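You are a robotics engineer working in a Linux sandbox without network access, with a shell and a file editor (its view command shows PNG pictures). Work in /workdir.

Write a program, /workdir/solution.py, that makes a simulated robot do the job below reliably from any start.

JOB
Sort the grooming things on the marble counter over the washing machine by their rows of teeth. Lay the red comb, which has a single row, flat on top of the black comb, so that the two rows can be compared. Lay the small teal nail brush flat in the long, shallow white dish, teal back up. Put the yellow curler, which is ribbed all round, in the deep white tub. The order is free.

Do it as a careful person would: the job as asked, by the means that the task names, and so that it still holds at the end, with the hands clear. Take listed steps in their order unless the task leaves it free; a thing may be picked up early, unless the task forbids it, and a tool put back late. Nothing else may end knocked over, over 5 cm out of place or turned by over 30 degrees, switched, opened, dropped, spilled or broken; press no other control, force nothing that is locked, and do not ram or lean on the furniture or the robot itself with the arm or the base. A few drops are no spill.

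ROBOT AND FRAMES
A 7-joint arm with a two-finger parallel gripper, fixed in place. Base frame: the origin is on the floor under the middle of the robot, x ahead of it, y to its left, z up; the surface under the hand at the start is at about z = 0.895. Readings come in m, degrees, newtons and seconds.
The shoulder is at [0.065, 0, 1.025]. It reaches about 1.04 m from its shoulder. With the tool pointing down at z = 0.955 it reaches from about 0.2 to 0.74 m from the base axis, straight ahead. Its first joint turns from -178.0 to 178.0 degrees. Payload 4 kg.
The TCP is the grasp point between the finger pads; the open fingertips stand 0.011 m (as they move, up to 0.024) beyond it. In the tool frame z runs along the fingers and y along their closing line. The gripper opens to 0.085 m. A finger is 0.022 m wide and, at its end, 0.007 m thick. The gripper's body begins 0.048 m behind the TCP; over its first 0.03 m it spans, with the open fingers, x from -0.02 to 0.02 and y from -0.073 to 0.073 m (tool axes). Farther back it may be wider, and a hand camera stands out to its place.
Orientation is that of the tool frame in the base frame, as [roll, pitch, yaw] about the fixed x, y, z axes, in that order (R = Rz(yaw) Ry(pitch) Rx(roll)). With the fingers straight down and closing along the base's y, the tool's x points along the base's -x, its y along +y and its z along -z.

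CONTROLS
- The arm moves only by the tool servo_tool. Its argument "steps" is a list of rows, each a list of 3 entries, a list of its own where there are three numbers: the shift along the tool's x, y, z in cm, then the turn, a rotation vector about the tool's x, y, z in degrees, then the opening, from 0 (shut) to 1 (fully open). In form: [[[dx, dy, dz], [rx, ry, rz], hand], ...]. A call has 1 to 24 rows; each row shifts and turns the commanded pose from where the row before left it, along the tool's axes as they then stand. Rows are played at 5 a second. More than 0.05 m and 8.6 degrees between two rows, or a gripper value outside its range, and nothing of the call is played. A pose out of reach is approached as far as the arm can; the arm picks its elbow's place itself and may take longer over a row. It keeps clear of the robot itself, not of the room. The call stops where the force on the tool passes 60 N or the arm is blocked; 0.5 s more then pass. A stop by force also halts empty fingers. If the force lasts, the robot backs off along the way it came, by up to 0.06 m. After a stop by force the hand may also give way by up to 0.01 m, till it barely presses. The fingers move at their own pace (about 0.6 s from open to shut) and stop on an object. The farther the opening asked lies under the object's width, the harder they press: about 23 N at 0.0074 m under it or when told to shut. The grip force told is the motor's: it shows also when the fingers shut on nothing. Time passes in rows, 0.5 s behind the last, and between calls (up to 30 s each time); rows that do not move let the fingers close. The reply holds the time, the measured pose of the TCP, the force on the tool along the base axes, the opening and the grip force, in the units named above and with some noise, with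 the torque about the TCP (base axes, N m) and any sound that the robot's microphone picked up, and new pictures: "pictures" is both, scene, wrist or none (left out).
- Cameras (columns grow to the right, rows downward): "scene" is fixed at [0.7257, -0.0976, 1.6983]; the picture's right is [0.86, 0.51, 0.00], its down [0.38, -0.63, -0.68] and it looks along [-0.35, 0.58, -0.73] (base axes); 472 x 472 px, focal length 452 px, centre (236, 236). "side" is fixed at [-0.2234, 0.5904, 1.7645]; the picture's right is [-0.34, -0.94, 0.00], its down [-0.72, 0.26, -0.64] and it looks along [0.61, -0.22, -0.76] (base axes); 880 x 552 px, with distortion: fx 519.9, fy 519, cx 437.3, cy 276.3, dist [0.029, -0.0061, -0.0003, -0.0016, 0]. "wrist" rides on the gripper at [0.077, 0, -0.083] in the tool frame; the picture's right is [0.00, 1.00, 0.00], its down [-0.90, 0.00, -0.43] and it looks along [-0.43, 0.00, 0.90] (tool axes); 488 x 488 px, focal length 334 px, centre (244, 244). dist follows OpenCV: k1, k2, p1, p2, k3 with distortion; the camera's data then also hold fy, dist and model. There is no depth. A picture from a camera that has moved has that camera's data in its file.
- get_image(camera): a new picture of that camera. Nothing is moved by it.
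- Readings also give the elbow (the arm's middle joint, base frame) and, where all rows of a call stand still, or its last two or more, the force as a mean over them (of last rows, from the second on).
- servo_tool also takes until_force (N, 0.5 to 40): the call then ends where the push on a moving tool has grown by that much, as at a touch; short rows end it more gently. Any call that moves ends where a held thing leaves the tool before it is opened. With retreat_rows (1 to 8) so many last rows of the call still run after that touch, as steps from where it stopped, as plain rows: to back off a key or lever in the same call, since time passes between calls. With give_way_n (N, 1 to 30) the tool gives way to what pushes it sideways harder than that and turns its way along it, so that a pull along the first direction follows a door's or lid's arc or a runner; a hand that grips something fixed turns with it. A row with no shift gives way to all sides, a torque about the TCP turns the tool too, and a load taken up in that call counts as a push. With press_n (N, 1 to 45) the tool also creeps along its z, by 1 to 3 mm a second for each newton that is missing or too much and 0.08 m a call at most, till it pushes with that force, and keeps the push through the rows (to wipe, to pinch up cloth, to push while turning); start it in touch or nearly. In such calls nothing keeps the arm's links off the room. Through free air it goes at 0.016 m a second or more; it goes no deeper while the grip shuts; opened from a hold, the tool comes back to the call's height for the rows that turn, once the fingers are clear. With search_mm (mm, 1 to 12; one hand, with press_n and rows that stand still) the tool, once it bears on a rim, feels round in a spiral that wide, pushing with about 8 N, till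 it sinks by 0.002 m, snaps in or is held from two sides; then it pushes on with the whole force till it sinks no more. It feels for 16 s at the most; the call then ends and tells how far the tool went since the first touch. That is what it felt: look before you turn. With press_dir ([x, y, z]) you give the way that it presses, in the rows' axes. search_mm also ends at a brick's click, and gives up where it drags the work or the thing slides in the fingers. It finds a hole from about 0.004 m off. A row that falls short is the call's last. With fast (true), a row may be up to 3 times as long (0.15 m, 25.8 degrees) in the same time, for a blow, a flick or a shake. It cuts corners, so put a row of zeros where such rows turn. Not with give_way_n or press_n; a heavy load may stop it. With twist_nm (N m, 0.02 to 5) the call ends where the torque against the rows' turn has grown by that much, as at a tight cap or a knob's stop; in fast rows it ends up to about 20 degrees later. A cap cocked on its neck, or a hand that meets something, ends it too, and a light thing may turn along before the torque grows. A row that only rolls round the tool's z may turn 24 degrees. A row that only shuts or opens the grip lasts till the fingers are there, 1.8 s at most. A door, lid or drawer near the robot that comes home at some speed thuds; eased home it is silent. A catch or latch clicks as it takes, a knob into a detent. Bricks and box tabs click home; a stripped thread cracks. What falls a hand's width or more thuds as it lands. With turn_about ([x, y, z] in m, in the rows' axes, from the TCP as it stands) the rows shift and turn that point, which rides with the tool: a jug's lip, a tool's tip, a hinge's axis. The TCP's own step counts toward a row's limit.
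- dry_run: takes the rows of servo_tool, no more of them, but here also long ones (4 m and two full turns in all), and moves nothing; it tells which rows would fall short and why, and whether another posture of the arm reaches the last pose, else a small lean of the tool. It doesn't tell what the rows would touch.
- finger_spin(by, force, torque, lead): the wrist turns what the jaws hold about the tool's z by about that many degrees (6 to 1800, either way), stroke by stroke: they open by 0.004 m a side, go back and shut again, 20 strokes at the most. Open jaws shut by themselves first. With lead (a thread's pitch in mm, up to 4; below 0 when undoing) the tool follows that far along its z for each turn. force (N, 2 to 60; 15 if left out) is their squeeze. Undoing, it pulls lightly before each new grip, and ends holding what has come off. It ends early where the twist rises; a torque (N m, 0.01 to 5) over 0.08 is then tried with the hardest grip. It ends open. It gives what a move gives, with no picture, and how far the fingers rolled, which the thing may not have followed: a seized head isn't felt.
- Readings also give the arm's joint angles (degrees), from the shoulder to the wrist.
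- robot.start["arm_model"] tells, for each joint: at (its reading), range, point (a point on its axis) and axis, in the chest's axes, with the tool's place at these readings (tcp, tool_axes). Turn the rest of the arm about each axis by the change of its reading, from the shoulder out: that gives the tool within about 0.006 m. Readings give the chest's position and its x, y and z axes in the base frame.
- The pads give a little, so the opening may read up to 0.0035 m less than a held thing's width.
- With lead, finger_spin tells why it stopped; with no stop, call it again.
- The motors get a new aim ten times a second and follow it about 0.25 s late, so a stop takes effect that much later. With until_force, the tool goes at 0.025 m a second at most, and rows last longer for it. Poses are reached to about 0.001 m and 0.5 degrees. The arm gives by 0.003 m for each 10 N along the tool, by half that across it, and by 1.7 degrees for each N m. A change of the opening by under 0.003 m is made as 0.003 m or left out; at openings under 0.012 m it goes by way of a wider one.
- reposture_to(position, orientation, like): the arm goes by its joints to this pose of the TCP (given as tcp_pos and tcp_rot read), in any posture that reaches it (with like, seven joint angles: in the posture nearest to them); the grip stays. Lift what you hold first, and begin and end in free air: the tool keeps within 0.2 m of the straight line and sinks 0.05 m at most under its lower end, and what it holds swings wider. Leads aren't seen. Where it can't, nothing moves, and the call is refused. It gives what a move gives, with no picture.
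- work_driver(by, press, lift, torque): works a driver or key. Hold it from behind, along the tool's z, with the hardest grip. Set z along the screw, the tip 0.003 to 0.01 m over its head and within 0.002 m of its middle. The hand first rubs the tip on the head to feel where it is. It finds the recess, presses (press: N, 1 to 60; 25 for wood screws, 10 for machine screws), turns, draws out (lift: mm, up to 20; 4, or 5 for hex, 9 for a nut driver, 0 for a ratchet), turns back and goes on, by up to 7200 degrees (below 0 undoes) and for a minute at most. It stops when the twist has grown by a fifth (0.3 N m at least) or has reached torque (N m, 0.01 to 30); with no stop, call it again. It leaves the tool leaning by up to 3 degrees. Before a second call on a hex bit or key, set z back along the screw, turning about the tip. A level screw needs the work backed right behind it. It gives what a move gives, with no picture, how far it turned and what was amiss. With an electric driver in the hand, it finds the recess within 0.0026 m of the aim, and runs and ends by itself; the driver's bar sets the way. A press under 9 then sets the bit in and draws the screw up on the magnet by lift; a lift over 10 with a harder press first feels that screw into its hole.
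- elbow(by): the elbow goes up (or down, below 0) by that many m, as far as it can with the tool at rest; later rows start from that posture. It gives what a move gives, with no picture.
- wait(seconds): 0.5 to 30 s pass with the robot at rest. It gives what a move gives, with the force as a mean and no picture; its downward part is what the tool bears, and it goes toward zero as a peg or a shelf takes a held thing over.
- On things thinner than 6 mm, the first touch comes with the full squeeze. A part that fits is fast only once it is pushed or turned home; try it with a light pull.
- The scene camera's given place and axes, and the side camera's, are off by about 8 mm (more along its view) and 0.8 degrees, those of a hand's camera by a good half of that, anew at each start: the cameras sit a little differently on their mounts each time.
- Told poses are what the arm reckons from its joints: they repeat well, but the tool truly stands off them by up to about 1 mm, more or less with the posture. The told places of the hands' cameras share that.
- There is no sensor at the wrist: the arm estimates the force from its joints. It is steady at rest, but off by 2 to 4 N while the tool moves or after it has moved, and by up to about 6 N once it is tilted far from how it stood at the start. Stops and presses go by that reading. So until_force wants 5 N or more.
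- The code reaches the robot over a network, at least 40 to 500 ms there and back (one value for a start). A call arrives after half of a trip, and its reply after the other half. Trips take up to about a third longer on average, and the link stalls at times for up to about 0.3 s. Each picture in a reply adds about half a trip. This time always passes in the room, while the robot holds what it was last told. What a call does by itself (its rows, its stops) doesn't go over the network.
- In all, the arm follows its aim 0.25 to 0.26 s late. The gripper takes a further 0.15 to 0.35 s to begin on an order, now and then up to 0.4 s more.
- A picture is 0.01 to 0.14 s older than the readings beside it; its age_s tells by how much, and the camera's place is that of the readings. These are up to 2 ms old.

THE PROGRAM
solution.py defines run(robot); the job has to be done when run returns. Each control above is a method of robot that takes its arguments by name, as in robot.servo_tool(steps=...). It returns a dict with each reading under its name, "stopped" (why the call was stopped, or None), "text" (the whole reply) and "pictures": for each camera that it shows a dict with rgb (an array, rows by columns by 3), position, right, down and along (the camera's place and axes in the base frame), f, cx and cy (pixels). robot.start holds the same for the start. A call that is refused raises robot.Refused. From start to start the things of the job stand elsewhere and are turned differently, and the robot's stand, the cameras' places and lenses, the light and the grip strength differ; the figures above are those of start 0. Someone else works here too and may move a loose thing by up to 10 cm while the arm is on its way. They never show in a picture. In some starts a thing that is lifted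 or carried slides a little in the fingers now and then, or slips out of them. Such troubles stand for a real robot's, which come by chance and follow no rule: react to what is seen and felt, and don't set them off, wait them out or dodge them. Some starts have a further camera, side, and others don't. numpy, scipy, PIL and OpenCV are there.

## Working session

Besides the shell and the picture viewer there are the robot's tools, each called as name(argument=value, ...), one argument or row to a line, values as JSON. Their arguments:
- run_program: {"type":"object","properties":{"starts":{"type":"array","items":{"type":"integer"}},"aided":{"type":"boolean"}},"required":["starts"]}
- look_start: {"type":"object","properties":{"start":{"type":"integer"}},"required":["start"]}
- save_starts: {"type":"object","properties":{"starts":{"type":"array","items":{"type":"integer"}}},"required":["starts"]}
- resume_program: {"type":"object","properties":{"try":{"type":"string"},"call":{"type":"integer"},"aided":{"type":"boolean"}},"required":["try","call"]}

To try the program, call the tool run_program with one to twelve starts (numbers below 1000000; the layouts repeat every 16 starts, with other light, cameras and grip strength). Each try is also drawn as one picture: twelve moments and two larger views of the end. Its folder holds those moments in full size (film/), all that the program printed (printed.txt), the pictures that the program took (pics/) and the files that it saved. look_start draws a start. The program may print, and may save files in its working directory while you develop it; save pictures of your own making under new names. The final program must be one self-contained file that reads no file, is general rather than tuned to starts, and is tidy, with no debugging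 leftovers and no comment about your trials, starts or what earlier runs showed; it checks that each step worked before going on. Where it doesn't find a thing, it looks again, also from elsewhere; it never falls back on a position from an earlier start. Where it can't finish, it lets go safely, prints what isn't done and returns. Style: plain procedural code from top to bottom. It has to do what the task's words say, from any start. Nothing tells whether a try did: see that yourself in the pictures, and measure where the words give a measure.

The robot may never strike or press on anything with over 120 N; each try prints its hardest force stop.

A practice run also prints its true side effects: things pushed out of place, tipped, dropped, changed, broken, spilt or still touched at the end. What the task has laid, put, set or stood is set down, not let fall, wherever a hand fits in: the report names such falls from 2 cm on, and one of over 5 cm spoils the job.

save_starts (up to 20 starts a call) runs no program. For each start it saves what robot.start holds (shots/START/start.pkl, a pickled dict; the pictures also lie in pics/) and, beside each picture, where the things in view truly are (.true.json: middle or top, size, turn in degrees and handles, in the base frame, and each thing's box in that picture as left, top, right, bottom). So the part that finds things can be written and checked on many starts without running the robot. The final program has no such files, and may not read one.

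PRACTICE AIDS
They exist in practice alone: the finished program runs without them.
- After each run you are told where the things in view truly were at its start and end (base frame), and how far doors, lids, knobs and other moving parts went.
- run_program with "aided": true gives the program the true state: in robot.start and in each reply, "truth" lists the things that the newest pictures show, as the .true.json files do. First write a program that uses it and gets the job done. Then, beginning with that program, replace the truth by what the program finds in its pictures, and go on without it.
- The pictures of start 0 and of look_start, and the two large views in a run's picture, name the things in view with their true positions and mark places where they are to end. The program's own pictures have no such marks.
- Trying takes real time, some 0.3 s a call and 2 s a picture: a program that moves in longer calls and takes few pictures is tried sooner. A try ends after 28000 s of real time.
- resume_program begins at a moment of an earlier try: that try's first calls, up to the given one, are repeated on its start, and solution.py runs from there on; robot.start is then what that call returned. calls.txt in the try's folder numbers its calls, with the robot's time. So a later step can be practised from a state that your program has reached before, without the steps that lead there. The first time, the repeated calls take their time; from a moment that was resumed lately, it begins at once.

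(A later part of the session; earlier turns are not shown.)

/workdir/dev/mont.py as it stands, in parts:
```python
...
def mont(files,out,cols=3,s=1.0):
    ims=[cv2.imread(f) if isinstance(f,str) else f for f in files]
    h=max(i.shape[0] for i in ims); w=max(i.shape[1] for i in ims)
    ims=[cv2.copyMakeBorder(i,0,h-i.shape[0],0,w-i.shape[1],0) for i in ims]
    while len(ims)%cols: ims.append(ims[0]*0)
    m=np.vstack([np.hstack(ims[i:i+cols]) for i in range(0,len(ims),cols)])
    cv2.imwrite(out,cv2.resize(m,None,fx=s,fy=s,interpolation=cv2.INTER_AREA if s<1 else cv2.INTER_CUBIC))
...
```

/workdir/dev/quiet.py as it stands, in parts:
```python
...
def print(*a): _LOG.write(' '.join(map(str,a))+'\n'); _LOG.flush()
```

View /tmp/m.png

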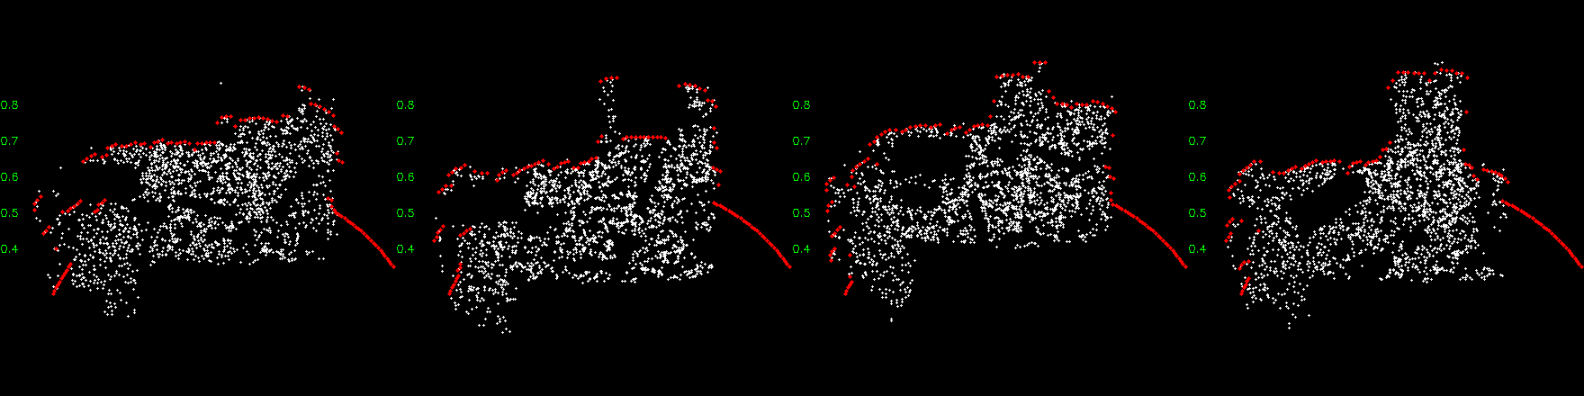

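```bash
cd /workdir; ls -la . dev runs; cat dev/p1.py
```

```text
.:
total 36
drwxr-xr-x  7 agent agent 4096 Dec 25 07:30 .
drwxr-xr-x 22 root  root  4096 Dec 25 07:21 ..
drwxr-xr-x  2 agent agent 4096 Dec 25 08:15 dev
drwxr-xr-x  2 agent agent 4096 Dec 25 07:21 pics
drwxr-xr-x 22 agent agent 4096 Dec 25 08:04 runs
drwxr-xr-x 38 agent agent 4096 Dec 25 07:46 shots
-rw-r--r--  1 agent agent 7770 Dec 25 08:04 solution.py
drwxr-xr-x  3 agent agent 4096 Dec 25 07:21 start0

dev:
total 1212
drwxr-xr-x 2 agent agent    4096 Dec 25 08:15 .
drwxr-xr-x 7 agent agent    4096 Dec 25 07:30 ..
-rw-r--r-- 1 agent agent    2864 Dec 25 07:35 base.py
-rw-r--r-- 1 agent agent 1154698 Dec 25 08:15 cal.pkl
-rw-r--r-- 1 agent agent    2568 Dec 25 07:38 cal.py
-rw-r--r-- 1 agent agent    1517 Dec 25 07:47 col.py
-rw-r--r-- 1 agent agent     565 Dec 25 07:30 e1.py
-rw-r--r-- 1 agent agent    1301 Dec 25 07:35 e2.py
-rw-r--r-- 1 agent agent    4968 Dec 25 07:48 e3.py
-rw-r--r-- 1 agent agent    4812 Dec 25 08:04 e4.py
-rw-r--r-- 1 agent agent     750 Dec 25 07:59 hist.py
-rw-r--r-- 1 agent agent     597 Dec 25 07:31 mont.py
-rw-r--r-- 1 agent agent   17621 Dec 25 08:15 p1.py
-rw-r--r-- 1 agent agent      94 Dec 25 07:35 quiet.py
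-rw-r--r-- 1 agent agent    1252 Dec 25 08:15 t1.py
-rw-r--r-- 1 agent agent    1282 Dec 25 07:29 tri.py

runs:
total 88
drwxr-xr-x 22 agent agent 4096 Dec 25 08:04 .
drwxr-xr-x  7 agent agent 4096 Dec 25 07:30 ..
drwxr-xr-x  4 agent agent 4096 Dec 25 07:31 002_start0
drwxr-xr-x  4 agent agent 4096 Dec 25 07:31 002_start9
drwxr-xr-x  4 agent agent 4096 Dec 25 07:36 003_start1
drwxr-xr-x  4 agent agent 4096 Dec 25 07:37 003_start12
drwxr-xr-x  4 agent agent 4096 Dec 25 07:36 003_start15
drwxr-xr-x  4 agent agent 4096 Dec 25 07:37 003_start2
drwxr-xr-x  4 agent agent 4096 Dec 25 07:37 003_start5
drwxr-xr-x  4 agent agent 4096 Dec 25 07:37 003_start9
drwxr-xr-x  4 agent agent 4096 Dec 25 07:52 005_start0
drwxr-xr-x  4 agent agent 4096 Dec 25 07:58 006_start19
drwxr-xr-x  4 agent agent 4096 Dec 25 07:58 006_start20
drwxr-xr-x  4 agent agent 4096 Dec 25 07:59 006_start22
drwxr-xr-x  4 agent agent 4096 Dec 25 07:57 006_start23
drwxr-xr-x  4 agent agent 4096 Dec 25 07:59 006_start24
drwxr-xr-x  4 agent agent 4096 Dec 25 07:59 006_start25
drwxr-xr-x  4 agent agent 4096 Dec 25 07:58 006_start26
drwxr-xr-x  4 agent agent 4096 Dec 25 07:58 006_start27
drwxr-xr-x  4 agent agent 4096 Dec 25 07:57 006_start29
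drwxr-xr-x  4 agent agent 4096 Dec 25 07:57 006_start30
drwxr-xr-x  4 agent agent 4096 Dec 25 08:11 007_start29
"""Put the yellow curler in the tub, the nail brush in the dish and the red comb on the black one.

Everything is found with the hand camera, whose mount is first calibrated on the marble's pattern.
Lengths are in m, angles in degrees. A hand pose is (TCP, yaw, tilt): the tool's x, on which side
the camera sits, points to the azimuth yaw, and the fingers lean that way by tilt.
"""
import cv2
import numpy as np
from scipy.optimize import least_squares, minimize
from scipy.spatial import cKDTree
from scipy.spatial.transform import Rotation

UP = np.array([0.0, 0.0, 1.0])
COUNTER = 0.895
SHOULDER = np.array([0.06, 0.0, 1.025])
UPPER_ARM, FOREARM, HAND = 0.4208, 0.3143, 0.3096
OPEN = 0.085

# The part of each thing that shows its colour: length, width, corner radius, and its bottom and
# top, measured from the thing's middle.
SHAPES = {
    "red comb": ("red", 0.170, 0.030, 0.001, -0.002, 0.002),
    "black comb": ("black", 0.170, 0.030, 0.001, -0.002, 0.002),
    "brush": ("teal", 0.080, 0.034, 0.011, 0.003, 0.015),
    "curler": ("yellow", 0.036, 0.036, 0.018, -0.030, 0.030),
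    "purple curler": ("purple", 0.036, 0.036, 0.018, -0.030, 0.030),
    "dish": ("white", 0.180, 0.082, 0.012, -0.002, 0.006),
    "tub": ("white", 0.150, 0.115, 0.014, 0.035, 0.039),
}
# The ways in which a thing can rest: its roll about its x and the height of its middle.
STANCES = {
    "red comb": [(0, 0.002)],
    "black comb": [(0, 0.002)],
    "brush": [(0, 0.016), (78, 0.016), (-78, 0.016), (180, 0.016)],
    "curler": [(0, 0.030), (90, 0.018)],
    "purple curler": [(0, 0.034)],
    "dish": [(0, 0.006)],
    "tub": [(0, 0.039)],
}


# ---------------------------------------------------------------- geometry

def wrap(angle):
    return (angle + 180.0) % 360.0 - 180.0


def heading(yaw):
    return np.array([np.cos(np.radians(yaw)), np.sin(np.radians(yaw)), 0.0])


def turned(yaw, pitch=0.0, roll=0.0):
    return Rotation.from_euler("ZYX", [yaw, pitch, roll], degrees=True).as_matrix()


def tool_axes(yaw, tilt):
    return turned(yaw, -tilt, 180.0)


def azimuth(point):
    return np.degrees(np.arctan2(point[1] - SHOULDER[1], point[0] - SHOULDER[0]))


def reach(point):
    return np.hypot(*(point - SHOULDER)[:2])


def polar(angle, radius, z):
    return np.append((SHOULDER + radius * heading(angle))[:2], z)


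def fingertip(gap):
    """How far the fingertips stand beyond the TCP; they swing out on their links as they shut."""
    return np.sqrt(0.0575 ** 2 - (gap / 2 - 0.0057) ** 2) - 0.033


def corners(name):
    """Points whose convex hull is the coloured part of a thing, in the thing's own frame."""
    _, length, width, radius, bottom, top = SHAPES[name]
    angles = np.radians(np.arange(7.5, 360, 15))
    ring = np.column_stack([np.cos(angles), np.sin(angles)])
    ring = np.sign(ring) * [length / 2 - radius, width / 2 - radius] + radius * ring
    return np.vstack([np.insert(ring, 2, z, axis=1) for z in (bottom, top)])


def patch(xs, ys, z=0.0):
    """A level grid of points."""
    return np.stack(np.broadcast_arrays(xs[None, :], ys[:, None], z), axis=-1)


def placed(thing, points):
    """Points of a thing's own frame in the base frame."""
    return points @ turned(thing["yaw"], 0.0, thing["roll"]).T + thing["at"]


# ---------------------------------------------------------------- pictures

def ramp(value, low, high):
    return np.clip((value - low) / (high - low), 0.0, 1.0).astype(np.float32)


def colour_maps(rgb):
    """How much each pixel looks like each material, with the marble as the colour reference."""
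    image = cv2.GaussianBlur(rgb.astype(np.float32) / 255, (0, 0), 0.7)
    hue, saturation, value = cv2.split(cv2.cvtColor(image, cv2.COLOR_RGB2HSV))
    hue = (hue + 60) % 360 - 60
    chroma = saturation * value
    stone = (hue > 10) & (hue < 42) & (saturation > 0.3) & (value > 0.25)
    if stone.sum() < 2000:
        stone_hue, stone_value = 25.0, 0.6
    else:
        stone_hue, stone_value = np.median(hue[stone]), np.median(value[stone])
    around = cv2.resize(cv2.medianBlur(rgb[::8, ::8].max(axis=2), 21), rgb.shape[1::-1]) / 255
    light = value / np.maximum(around, 0.6 * stone_value)
    coloured = ramp(chroma, 0.03, 0.08)
    red = ramp(hue / stone_hue, 0.55, 0.3) * ramp(saturation, 0.15, 0.35) * ramp(hue, -35, -20)
    yellow = ramp(saturation * hue / 60, 0.34, 0.46) * ramp(hue - stone_hue, 3, 11)
    maps = {
        "red": red * coloured,
        "yellow": yellow * ramp(hue, 80, 70) * coloured,
        "teal": ramp(abs(hue - 178), 35, 22) * ramp(saturation, 0.14, 0.3) * ramp(chroma, 0.01, 0.04),
        "purple": ramp(abs(hue - 268), 32, 22) * ramp(saturation, 0.25, 0.45),
        "white": ramp(saturation, 0.33, 0.15) * ramp(light, 0.3, 0.5),
    }
    grey = ramp(chroma / stone_value, 0.25, 0.1) * ramp(light, 0.95, 0.7)
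    maps["black"] = np.maximum(ramp(light, 0.55, 0.3), 0.8 * grey)
    stone = ramp(abs(hue - stone_hue), 22, 14) * ramp(saturation, 0.15, 0.3) * ramp(light, 0.25, 0.45)
    maps["marble"] = stone * (1 - maps["red"]) * (1 - maps["yellow"])
    return maps


def project(view, points):
    local = (points - view["origin"]) @ view["axes"]
    return local[..., :2] / np.maximum(local[..., 2:], 0.005) * view["f"] + view["centre"]


def unproject(view, pixels, z):
    rays = np.insert((pixels - view["centre"]) / view["f"], 2, 1.0, axis=1) @ view["axes"].T
    return view["origin"] + rays * ((z - view["origin"][2]) / rays[:, 2:])


def sample(image, pixels):
    pixels = np.atleast_3d(pixels.T).T.astype(np.float32)
    return cv2.remap(image, pixels[..., 0], pixels[..., 1], cv2.INTER_LINEAR)


def mounted(view, mount):
    """The view from the camera's true place: the told one, shifted and turned by mount."""
    origin, axes = view["told"]
    return dict(view, origin=origin + axes @ mount[:3],
                axes=axes @ Rotation.from_rotvec(mount[3:6]).as_matrix())


def tool_pose(reply):
    axes = Rotation.from_euler("xyz", reply["tcp_rot"], degrees=True).as_matrix()
    return np.array(reply["tcp_pos"], dtype=float), axes


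def make_view(reply, mount):
    """A hand camera picture with its colour maps and a map of where the fingers leave it clear."""
    picture = reply["pictures"]["wrist"]
    axes = np.column_stack([picture["right"], picture["down"], picture["along"]])
    view = colour_maps(picture["rgb"])
    view.update(told=(np.array(picture["position"]), axes), f=picture["f"],
                centre=np.array([picture["cx"], picture["cy"]]) - 0.5,
                grey=cv2.cvtColor(picture["rgb"], cv2.COLOR_RGB2GRAY).astype(np.float32))
    view = mounted(view, mount)
    tcp, tool = tool_pose(reply)
    half, tip = reply["finger_gap"] / 2, fingertip(reply["finger_gap"])
    pad = [(0.012, half - 0.001, tip + 0.002), (0.012, half + 0.009, tip + 0.002),
           (0.012, half - 0.001, tip - 0.04), (0.015, half + 0.03, tip - 0.047)]
    links = [(0.021, half, tip - 0.037), (0.021, half + 0.03, tip - 0.046),
             (0.021, 0.004, -0.075), (0.021, 0.075, -0.07)]
    view["clear"] = np.ones_like(view["grey"])
    for part in (pad, links):
        for side in (-1, 1):
            points = np.array([(x * k, y * side, z) for x, y, z in part for k in (-1, 1)])
            hull = cv2.convexHull(project(view, points @ tool.T + tcp).astype(np.int32))
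            cv2.fillConvexPoly(view["clear"], hull, 0.0)
    return view


def without(view, colour):
    """The view with whatever has that colour counted as hiding what lies under it."""
    cover = (view[colour] > 0.5).astype(np.uint8)
    cover = cv2.morphologyEx(cover, cv2.MORPH_OPEN, np.ones((2, 2), np.uint8))
    cover = cv2.morphologyEx(cover, cv2.MORPH_CLOSE, np.ones((13, 13), np.uint8))
    return dict(view, clear=view["clear"] * (1 - cv2.dilate(cover, np.ones((5, 5), np.uint8))))


def seen(views, key, points):
    """One map of each view at a grid of points, and how clearly each view shows them."""
    pixels = [project(view, points) for view in views]
    return (np.array([sample(view[key], p) for view, p in zip(views, pixels)]),
            np.array([sample(view["clear"], p) for view, p in zip(views, pixels)]))


def share(views, key, points):
    values, clear = seen(views, key, points)
    return (values * clear).sum() / (clear.sum() + 1e-6)


# ---------------------------------------------------------------- calibration

def marble_features(view):
    """Keypoints of the picture as laid flat on the counter: places, pixels and descriptors."""
    cell = 0.0013
    steps = np.arange(-0.15, 0.95, cell)
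    pixels = project(view, patch(steps, steps, COUNTER))
    usable = sample(cv2.blur(view["marble"], (9, 9)) * view["clear"], pixels) > 0.6
    sift = cv2.SIFT_create(2500, contrastThreshold=0.02, enable_precise_upscale=True)
    keys, descriptors = sift.detectAndCompute(sample(view["grey"], pixels).astype(np.uint8),
                                              usable.astype(np.uint8))
    places = steps[0] + cell * np.array([key.pt for key in keys]).reshape(-1, 2)
    return places, project(view, np.insert(places, 2, COUNTER, axis=1)), descriptors


def calibrate(views):
    """The camera's mounting error and the counter's height that make the views of the marble
    agree, and the spots at which they do agree, which are bare counter."""
    features = [marble_features(view) for view in views]
    pairs = []
    for i, (places_i, pixels_i, descriptors_i) in enumerate(features):
        for j, (places_j, pixels_j, descriptors_j) in enumerate(features[:i]):
            if min(len(places_i), len(places_j)) < 20:
                continue
            near = np.linalg.norm(places_i[:, None] - places_j[None], axis=2) < 0.04
            found = cv2.BFMatcher().knnMatch(descriptors_i, descriptors_j, 2, near.astype(np.uint8))
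            found = [m[0] for m in found if len(m) == 2 and m[0].distance < 0.65 * m[1].distance]
            if len(found) > 15:
                pairs.append((i, pixels_i[[m.queryIdx for m in found]],
                              j, pixels_j[[m.trainIdx for m in found]]))
    if len(pairs) < 3:
        return None

    def on_counter(x, most):
        moved = [mounted(view, x) for view in views]
        return [np.vstack([unproject(moved[pair[k]], pair[k + 1][::1 + len(pair[1]) // most],
                                     COUNTER + x[6])[:, :2] for pair in pairs]) for k in (0, 2)]

    def misfit(x):
        first, second = on_counter(x, 100)
        return np.append((first - second).ravel() / 0.0007, x / ([0.005] * 3 + [0.008] * 3 + [0.001]))

    x = np.zeros(7)
    for loss in ("soft_l1", "cauchy"):
        x = least_squares(misfit, x, loss=loss, x_scale=0.003).x
    first, second = on_counter(x, 10000)
    return x[:6], COUNTER + x[6], first[np.linalg.norm(first - second, axis=1) < 0.002]


def free_reach(bare):
    """For each whole degree of azimuth, how far out the counter is free of anything tall."""
    offsets = bare - SHOULDER[:2]
    offsets = offsets[cKDTree(bare).query(bare, k=4)[0][:, -1] < 0.02]
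    angles, radii = np.degrees(np.arctan2(offsets[:, 1], offsets[:, 0])), np.hypot(*offsets.T)
    return np.array([radii[abs(wrap(angles - a)) < 1.5].max(initial=0.55) for a in range(360)])


# ---------------------------------------------------------------- finding things

def outline_match(views, name, middle, axes, depths=(0.0008, 0.002, 0.004)):
    """The colour contrast (0 to 1) along the outline that the thing would have in this pose,
    and the part of that outline that is in sight."""
    colour = SHAPES[name][0]
    points = corners(name) @ axes.T + middle
    total = weight = 0.0
    for view in views:
        hull = cv2.convexHull(project(view, points).astype(np.float32))[:, 0]
        hull = np.vstack([hull, hull[:1]])
        run = np.append(0.0, np.cumsum(np.linalg.norm(np.diff(hull, axis=0), axis=1)))
        stations = np.linspace(0, run[-1], 160, endpoint=False)
        rim = np.column_stack([np.interp(stations, run, hull[:, k]) for k in (0, 1)])
        along = np.roll(rim, -1, axis=0) - np.roll(rim, 1, axis=0)
        outward = along[:, ::-1] * [1, -1] / (np.linalg.norm(along, axis=1, keepdims=True) + 1e-6)
        scale = view["f"] / max((middle - view["origin"]) @ view["axes"][:, 2], 0.05)
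        offsets = np.maximum(np.array(depths) * scale, 0.8)[:, None, None] * outward
        clear = sample(view["clear"], rim - offsets) * sample(view["clear"], rim + offsets)
        contrast = sample(view[colour], rim - offsets) - sample(view[colour], rim + offsets)
        total += (contrast * clear).mean()
        weight += clear.mean()
    return total / (weight + 0.05), weight


def fit_outline(views, name, pose_of, steps, stiffness):
    """The parameters, in units of steps, at which pose_of gives the outline that matches best."""
    def cost(x):
        return np.dot(stiffness, x ** 2) - outline_match(views, name, *pose_of(x * steps))[0]

    x = np.zeros(len(steps))
    for size in (1.0, 0.4):
        simplex = x + size * np.vstack([np.zeros(len(x)), np.eye(len(x))])
        x = minimize(cost, x, method="Nelder-Mead",
                     options={"initial_simplex": simplex, "xatol": 0.03, "fatol": 0.002}).x
    return x * steps


def search(s, views, name, middle, span):
    """The spot and yaw near middle at which the thing's footprint has its colour and marble lies
    around it."""
    colour, length, width, _, bottom, top = SHAPES[name]
    cell = 0.0025
    steps = np.arange(-span, span, cell)
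    grid = patch(middle[0] + steps, middle[1] + steps,
                 s["counter"] + STANCES[name][0][1] + (bottom + top) / 2)
    values, clear = seen(views, colour, grid)
    if colour == "white":
        mean = np.where(clear > 0.5, values, 1.0).min(axis=0)  # glare moves from view to view
    else:
        mean = (values * clear).sum(axis=0) / (clear.sum(axis=0) + 1e-6)
    known = (clear.max(axis=0) > 0.5).astype(np.float32)
    marble = (seen(views, "marble", grid)[0] * clear).max(axis=0)
    offsets = grid - SHOULDER
    angles = np.degrees(np.arctan2(offsets[..., 1], offsets[..., 0])).round().astype(int) % 360
    allowed = np.hypot(offsets[..., 0], offsets[..., 1]) < s["free"][angles] + (name == "tub") * 0.3
    half = int((np.hypot(length, width) / 2 + 0.015) / cell)
    kernel = patch(*[np.arange(-half, half + 1) * cell] * 2)
    best = (0.0, None, None)
    for yaw in range(0, 180, 5) if length > width else [0]:
        beyond = (abs(kernel @ turned(yaw))[..., :2] - [length / 2, width / 2]).max(axis=-1)
        inside, band = [(m / m.sum()).astype(np.float32)
                        for m in (beyond < 0, (beyond > 0.003) & (beyond < 0.014))]
        cover, colour_in, band_cover, colour_out, marble_out = [
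            cv2.filter2D(image * known, -1, weights, borderType=cv2.BORDER_CONSTANT)
            for image, weights in ((1, inside), (mean, inside), (1, band), (mean, band), (marble, band))]
        band_cover = np.maximum(band_cover, 0.4)
        score = (colour_in / np.maximum(cover, 0.6) - colour_out / band_cover) * allowed
        score *= 0.4 + 0.6 * marble_out / band_cover
        index = np.unravel_index(score.argmax(), score.shape)
        if score[index] > best[0]:
            best = (score[index], grid[index], yaw)
    return best


def fit_stance(s, views, name, spot, yaw, roll, height):
    start = np.append(spot[:2], s["counter"] + height)
    x = fit_outline(views, name, lambda x: (start + x[:3], turned(yaw + x[3], 0.0, roll)),
                    np.array([0.004, 0.004, 0.004, 5.0]), np.array([0.0, 0.0, 0.01, 0.0]))
    thing = {"at": start + x[:3], "yaw": yaw + x[3], "roll": roll}
    thing["match"], thing["sight"] = outline_match(views, name, thing["at"],
                                                   turned(thing["yaw"], 0.0, roll))
    if name == "brush":
        middle_line = patch(np.linspace(-0.022, 0.022, 12), np.linspace(-0.004, 0.004, 3))
        if roll == 0:
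            thing["match"] *= share(views, "teal", placed(thing, middle_line + 0.016 * UP))
        else:
            bristles = placed(thing, middle_line + [0, 0.012 * np.sin(np.radians(roll)), -0.012])
            thing["match"] *= (1 - share(views, "teal", bristles)) * (
                0.6 + 0.4 * share(views, "white", bristles))
    return thing


def locate(s, views, name, middle, span):
    """The pose of a thing within span of middle, or None where the views don't show it."""
    if name == "black comb":
        views = [without(view, "red") for view in views]
    score, spot, yaw = search(s, views, name, middle, span)
    if score < 0.04:
        return None
    views = [view for view in views if seen([view], "clear", spot[None, None])[0].sum() > 0.5] or views
    fits = [fit_stance(s, views, name, spot, yaw + more, roll, height)
            for roll, height in STANCES[name]
            for more in ((0, 45, 90, 135) if name == "curler" and roll else (0,))]
    thing = max(fits, key=lambda fit: fit["match"])
    thing["score"] = score
    return thing


def teeth_side(view, comb):
    """Over 0 where the comb's teeth lie on its +y side, from the ripple along either side."""
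    ripple = []
    for side in (1, -1):
        strip = patch(np.arange(-0.075, 0.075, 0.0004), side * np.linspace(0.007, 0.012, 8), 0.002)
        grey, clear = seen([view], "grey", placed(comb, strip))
        profile = np.log(grey[0].mean(axis=0, keepdims=True) + 10)
        fine = cv2.GaussianBlur(profile, (0, 0), 1) - cv2.GaussianBlur(profile, (0, 0), 4)
        ripple.append((abs(fine[0]) * clear[0].min(axis=0)).sum() + 1e-6)
    return np.log(ripple[0] / ripple[1])
```

```bash
cd /workdir/dev; cat base.py; cat e3.py; cat t1.py; cat mont.py; cat hist.py; cat quiet.py
```

```text
import numpy as np, pickle
from scipy.spatial.transform import Rotation as Rot
def pose(r):
    return np.array(r['tcp_pos'],float), Rot.from_euler('xyz',r['tcp_rot'],degrees=True).as_matrix()
def orient(phi,tilt=0.0,toward=None):
    """tool x toward azimuth phi; fingers lean by tilt toward azimuth `toward`"""
    toward=phi if toward is None else toward
    a=np.radians(toward)
    lean=Rot.from_rotvec(np.radians(tilt)*np.array([np.sin(a),-np.cos(a),0])).as_matrix()
    return lean@Rot.from_euler('z',phi,degrees=True).as_matrix()@np.diag([1.,-1,-1])
def rows_to(p,R,way,hand,step=0.04,turn=7.5):
    rows=[]
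    for q,S in way:
        q=np.array(q,float)
        rv=Rot.from_matrix(R.T@S).as_rotvec()
        n=max(1,int(np.ceil(max(np.linalg.norm(q-p)/step,np.degrees(np.linalg.norm(rv))/turn))))
        d=(q-p)/n; dR=Rot.from_rotvec(rv/n).as_matrix()
        for i in range(n):
            rows.append([(R.T@d*100).tolist(),np.degrees(rv/n).tolist(),hand]); R=R@dR
        p=q
    return rows
ST={}
def go(robot,way,hand,pictures='none',step=0.04,**kw):
    p,R=pose(ST['r'])
    rows=rows_to(p,R,way,hand,step)
    while rows:
        part,rows=rows[:24],rows[24:]
        r=robot.servo_tool(steps=part,pictures='none' if rows else pictures,**kw)
        ST['r']=r
        if r['stopped']: print('STOP',r['stopped']); break
    p,R=pose(r)
    print('go t',r['t'],'err mm',np.round((p-way[-1][0])*1000,1),'deg',np.round(np.degrees(Rot.from_matrix(R.T@way[-1][1]).magnitude()),2),'J',r['joint angles'],'F',r['force'],'gap',r['finger_gap'])
    return r
def uv(u,v,z): return np.array([(u-v)/2**.5,(u+v)/2**.5,z])
SH=np.array([0.06,0,1.025])
def azim(p): return np.degrees(np.arctan2(p[1]-SH[1],p[0]-SH[0]))
def wrap(a): return (a+180)%360-180
def polar(az,r,z): return np.array([SH[0]+r*np.cos(np.radians(az)),r*np.sin(np.radians(az)),z])
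def posture(p,R):
    w=p-0.3096*R[:,2]-SH
    az=np.arctan2(w[1],w[0]); r=np.hypot(w[0],w[1]); d=min(np.linalg.norm(w),0.734)
    j4=np.arccos((d*d-0.4208**2-0.3143**2)/(2*0.4208*0.3143))
    j2=np.arctan2(r,w[2])-np.arctan2(0.3143*np.sin(j4),0.4208+0.3143*np.cos(j4))
    F=Rot.from_euler('ZY',[az,j2+j4]).as_matrix()
    a,b,c=Rot.from_matrix(F.T@R).as_euler('ZYZ',degrees=True)
    return [np.degrees(az),np.degrees(j2),0.0,np.degrees(j4),-a,b,wrap(180-c)]
def repo(robot,p,R):
    like=[float(x) for x in posture(p,R)]
    r=robot.reposture_to(position=list(map(float,p)),orientation=Rot.from_matrix(R).as_euler('xyz',degrees=True).tolist(),like=like)
    ST['r']=r
    print('repo t',r['t'],np.round(like),r['joint angles'],np.round((pose(r)[0]-p)*1000,1),r['stopped'])
    return r
def swing(p0,rel0,t0,p1,rel1,t1):
    n=max(1,int(abs(rel1-rel0)/40)+1); out=[]
    for k in range(1,n+1):
        s=k/n; p=p0+(p1-p0)*s
        out.append((p,orient(azim(p)+rel0+(rel1-rel0)*s,t0+(t1-t0)*s)))
    return out
Z=0.895
def tip(g): return 0.011-0.044+np.sqrt(0.0575**2-(0.037-(0.0854-g)/2)**2)
def run(robot):
    ST['r']=robot.start
    log=[]; T={}; S=dict(rel=100,tilt=0)
    def note(r,tag=''):
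        r['tag']=tag; log.append(r)
        cs=[t for t in r['truth'] if t['name']=='comb']
        if len(cs)==2: T['red'],T['black']=cs
        elif len(cs)==1 and 'red' in T:
            k=min(('red','black'),key=lambda k:np.linalg.norm(np.subtract(T[k]['centre'],cs[0]['centre']))); T[k]=cs[0]
        for t in r['truth']:
            if t['name']=='bench nail brush': T['brush']=t
            if t['name']=='hair curler' and t['yaw']!=-45: T['curler']=t
            if t['name']=='wax disc dish' and 'top' in t: T['dish']=dict(t,centre=t['top'])
            if t['name']=='white plastic tub' and 'top' in t: T['tub']=dict(t,centre=t['top'])
        print('   ',tag,[(t['name'][:9],t['centre'],t.get('yaw'),t.get('tilt')) for t in r['truth'] if t['name'] in('comb','bench nail brush','hair curler')] if tag else '')
    def to(q,rel,tilt,hand,tag='',pic='wrist'):
        p=pose(ST['r'])[0]; q=np.array(q,float)
        way=swing(p,S['rel'],S['tilt'],q,rel,tilt); way.append(way[-1])
        r=go(robot,way,hand,pic,step=0.035); S.update(rel=rel,tilt=tilt)
        if pic!='none': note(r,tag)
        return r
    def touch(dz,hand,step=0.001):
        p,R=pose(ST['r']); r=go(robot,[(p-[0,0,dz],R)],hand,step=step,until_force=6); print('touch z',r['tcp_pos'],r['force']); return r
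    def grip(h,tag):
        r=robot.servo_tool(steps=[[[0,0,0],[0,0,0],h]]*3,pictures='wrist'); ST['r']=r; print('grip',r['t'],r['finger_gap'],r['grasp_force'],r['force'],r['tcp_pos'],r['stopped']); note(r,tag)
    def up(dz,hand,tag):
        p,R=pose(ST['r']); note(go(robot,[(p+[0,0,dz],R)]*2,hand,'wrist',step=0.015),tag)
    note(robot.start)
    p=polar(45,0.40,1.18)
    repo(robot,p,orient(145)); to(p,100,0,1.0)
    for i in range(3):
        r=robot.wait(seconds=0.5); print(r['tcp_pos'],r['tcp_rot'],r['force'])
    for az,r,z,rel1,t1 in [(85,0.48,1.30,0,16),(65,0.50,1.33,0,20),(45,0.50,1.33,0,20),(25,0.50,1.33,0,20),(40,0.44,1.15,-70,0)]:
        to(polar(az,r,z),rel1,t1,1.0)
    # curler
    tub=np.array(T['tub']['centre']); spot=tub+0.022*np.array([-.707,-.707,0])
    for tilt in range(10,45,2):
        if np.linalg.norm(spot+[0,0,0.055]-0.3096*orient(45,tilt)[:,2]-SH)<0.70: break
    def gp(c,R,g=0.036): return np.array([c[0],c[1],c[2]])-R[:,2]*(tip(g)-0.012)
    c=np.array(T['curler']['centre'])+[0,0,0.014]
    for rel in range(0,130,10):
        R=orient(azim(c)+rel,tilt); J=posture(gp(c,R),R)
        if J[1]>8 and J[3]<132: break
    print('tilt',tilt,'rel',rel,np.round(J))
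    def at(c,R): q=gp(c,R); return q,wrap(np.degrees(np.arctan2(R[1,0],R[0,0]))-azim(q))
    q,rel=at(c,R); to(q+[0,0,.10],rel,tilt,0.7,'curler hover')
    c=np.array(T['curler']['centre'])+[0,0,0.014]
    q,rel=at(c,R); to(q+[0,0,.045],rel,tilt,0.7,'curler near'); to(q,rel,tilt,0.7,'curler at'); grip(0,'curler grip'); up(0.04,0,'curler up')
    R=orient(45,tilt); c=spot+[0,0,0.044]
    q,rel=at(c-[0.09,0.09,0],R); to(q+[0,0,0.04],rel,tilt,0,'before tub')
    to(q+[0,0,0.095],rel,tilt,0,'',pic='none')
    q,rel=at(c,R); to(q+[0,0,0.095],rel,tilt,0,'over tub'); to(q+[0,0,0.015],rel,tilt,0,'in tub')
    touch(0.022,0); grip(0.55,'released'); up(0.09,0.55,'left tub')
    q,rel=at(c-[0.14,0.14,0],R); to(q+[0,0,0.11],rel,tilt,0.55,'back')
    # brush
    def relof(t,q): return (t['yaw']-azim(q)+90)%180-90
    q=np.array([*T['brush']['centre'][:2],1.02]); to(q,relof(T['brush'],q),0,0.65,'brush hover')
    q=np.array([*T['brush']['centre'][:2],0.96]); rel=relof(T['brush'],q); to(q,rel,0,0.65,'brush near')
    q[2]=Z+0.013+tip(0.034); to(q,rel,0,0.65,'',pic='none'); grip(0,'brush grip'); up(0.03,0,'brush up')
    h=q[2]; q=np.array([*T['dish']['centre'][:2],h+0.03]); rel=relof(T['dish'],q); to(q,rel,0,0,'over dish')
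    q[2]=h+0.012; to(q,rel,0,0,'',pic='none'); touch(0.016,0); grip(0.55,'released'); up(0.07,0.55,'left dish')
    # comb
    qb=np.array([*T['black']['centre'][:2],1.0]); qr=np.array([*T['red']['centre'][:2],1.0])
    o=min([(wrap(T['red']['yaw']+k-azim(qr)),wrap(T['black']['yaw']+k-azim(qb))) for k in(0,180)],key=lambda o:max(abs(o[0]),abs(o[1])))
    print('rels',o)
    to(qr,o[0],0,0.52,'red hover')
    qr=np.array([*T['red']['centre'][:2],0.94]); to(qr,o[0],0,0.52,'red near')
    qr[2]=Z+tip(0.044)+0.006; to(qr,o[0],0,0.52,'',pic='none'); r=touch(0.012,0.52); print('tip',r['tcp_pos'][2]-Z,tip(r['finger_gap']))
    h=r['tcp_pos'][2]; 
    r=robot.servo_tool(steps=[[[0,0,-0.1],[0,0,0],0.52]],pictures='none'); print(r['tcp_pos'],r['force']); ST['r']=r
    qr[2]=h+0.002; to(qr,o[0],0,0.52,'',pic='none')
    grip(0,'red grip'); up(0.025,0,'red up')
    qb[2]=h+0.027; to(qb,o[1],0,0,'over black'); qb[2]=h+0.012; to(qb,o[1],0,0,'near black'); touch(0.014,0); grip(0.5,'released'); up(0.08,0.5,'left comb')
    pickle.dump(log,open('log.pkl','wb'))
import sys,pickle,time,numpy as np,cv2,glob
sys.path.insert(0,'dev')
from p1 import *
from mont import mont
def prep(d):
    L=pickle.load(open(d+'/log.pkl','rb'))
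    n=5 if '003_' in d else 4 if '007_' in d else 6
    V=[make_view(r,np.zeros(6)) for r in L[1:1+n]]
    m,z,bare=calibrate(V)
    return L,n,dict(mount=m,counter=z,free=free_reach(bare),bare=bare)
if __name__=='__main__':
    out={}
    for d in sorted(glob.glob('runs/00[3567]_*')):
        t=time.time(); L,n,s=prep(d); out[d]=(n,s)
        print(d,np.round(s['mount'][:3]*1000,1),np.round(np.degrees(s['mount'][3:]),2),round(s['counter'],4),len(s['bare']),round(time.time()-t,1))
    pickle.dump(out,open('dev/cal.pkl','wb'))
    ims=[]
    for d in ['runs/005_start0','runs/006_start20','runs/006_start25','runs/006_start29']:
        s=out[d][1]; im=np.zeros((440,440,3),np.uint8)
        P=lambda p:(int(((p[0]-p[1])/2**.5+0.6)*400),int((1.1-(p[0]+p[1])/2**.5)*400))
        for b in s['bare']: cv2.circle(im,P(b),1,(255,255,255),-1)
        for a in range(-10,110): cv2.circle(im,P(polar(a,s['free'][a],0)),2,(0,0,255),-1)
        for u in (0.4,0.5,0.6,0.7,0.8): cv2.putText(im,str(u),(0,int((1.1-u)*400)),0,.4,(0,255,0))
        ims.append(im)
    mont(ims,'/tmp/m.png',4,0.9)
import sys,cv2,numpy as np
def mont(files,out,cols=3,s=1.0):
    ims=[cv2.imread(f) if isinstance(f,str) else f for f in files]
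    h=max(i.shape[0] for i in ims); w=max(i.shape[1] for i in ims)
    ims=[cv2.copyMakeBorder(i,0,h-i.shape[0],0,w-i.shape[1],0) for i in ims]
    while len(ims)%cols: ims.append(ims[0]*0)
    m=np.vstack([np.hstack(ims[i:i+cols]) for i in range(0,len(ims),cols)])
    cv2.imwrite(out,cv2.resize(m,None,fx=s,fy=s,interpolation=cv2.INTER_AREA if s<1 else cv2.INTER_CUBIC))
if __name__=='__main__':
    mont(sys.argv[4:],sys.argv[1],int(sys.argv[2]),float(sys.argv[3]))
import pickle,sys,numpy as np
for d in sys.argv[1:]:
    L=pickle.load(open(d+'/log.pkl','rb')); print('==',d)
    last={}
    for r in L:
        out=[]
        k=0
        for t in r['truth']:
            if t['name'] not in('comb','bench nail brush','hair curler','wax disc dish','white plastic tub') or 'centre' not in t: continue
            c=np.array(t['centre']); nm=t['name'].split()[-1]
            old=last.setdefault(nm,[])
            if not any(np.linalg.norm(c-o)<0.003 for o in old):
                if r['tag']: out.append(f"{nm}{t['centre']}y{t['yaw']:.0f}t{t['tilt']}")
                old.append(c)
        if out or r['stopped']: print(' ',r['tag'],'tcp',np.round(r['tcp_pos'],3),r['finger_gap'],*out,(r['stopped'] or '')[:150])
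_LOG=open('trace.txt','w')
def print(*a): _LOG.write(' '.join(map(str,a))+'\n'); _LOG.flush()
```

View /workdir/start0/pics/000_side.png

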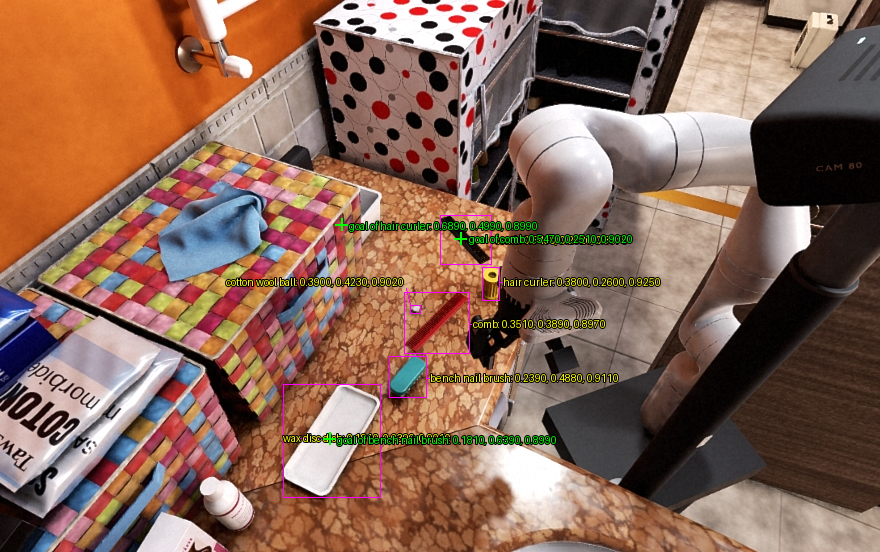

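```bash
cd /workdir; python - <<'E'
import pickle,sys,cv2,numpy as np
sys.path.insert(0,'dev')
from mont import mont
L=pickle.load(open('runs/005_start0/log.pkl','rb'))
print([r.get('tag') for r in L])
print(L[1]['truth'])
print(L[1].keys())
ims=[r['pictures']['wrist']['rgb'][...,::-1].copy() for r in L[1:7]]
mont(ims,'/tmp/m.png',3,1.0)
E
```

```text
['', '', '', '', '', '', '', 'curler hover', 'curler near', 'curler at', 'curler grip', 'curler up', 'before tub', 'over tub', 'in tub', 'released', 'left tub', 'back', 'brush hover', 'brush near', 'brush grip', 'brush up', 'over dish', 'released', 'left dish', 'red hover', 'red near', 'red grip', 'red up', 'over black', 'near black', 'released', 'left comb']
[{'name': 'comb', 'centre': [0.351, 0.389, 0.897], 'size': [0.17, 0.03, 0.004], 'yaw': 120.0, 'tilt': 0, 'foot_top_z': [0.895, 0.899]}, {'name': 'comb', 'centre': [0.546, 0.252, 0.897], 'size': [0.17, 0.03, 0.004], 'yaw': 12.0, 'tilt': 0, 'foot_top_z': [0.895, 0.899]}, {'name': 'bench nail brush', 'centre': [0.239, 0.488, 0.911], 'size': [0.08, 0.034, 0.032], 'yaw': 125.0, 'tilt': 0, 'foot_top_z': [0.895, 0.927]}, {'name': 'wax disc dish', 'top': [0.181, 0.639, 0.899], 'size': [0.166, 0.068], 'yaw': -45.0}, {'name': 'hair curler', 'centre': [0.38, 0.26, 0.925], 'size': [0.038, 0.036, 0.06], 'yaw': -91.0, 'tilt': 0, 'foot_top_z': [0.895, 0.955]}, {'name': 'white plastic tub', 'top': [0.689, 0.499, 0.899], 'size': [0.099, 0.134], 'yaw': -45.0}, {'name': 'cotton wool ball', 'centre': [0.39, 0.423, 0.902], 'corners': [[0.396, 0.432, 0.898], [0.384, 0.429, 0.906], [0.385, 0.418, 0.9], [0.396, 0.413, 0.901]], 'top_z': 0.91}, {'name': 'light blue cleaning cloth', 'centre': [0.471, 0.71, 1.171], 'corners': [[0.532, 0.786, 1.155], [0.384, 0.802, 1.158], [0.417, 0.661, 1.162],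 [0.522, 0.659, 1.157]], 'top_z': 1.215, 'own_corners': [[0.447, 0.718, 1.155], [0.522, 0.659, 1.157], [0.563, 0.723, 1.155], [0.384, 0.802, 1.158]], 'lies_open': 0.41}]
dict_keys(['stopped', 'text', 't', 'tcp_pos', 'tcp_rot', 'force', 'ft_torque', 'finger_gap', 'grasp_force', 'joint angles', 'elbow', "joints allow a turn about the tool's z of", 'chest position', 'chest axes', 'truth', 'pictures', 'tag'])
```

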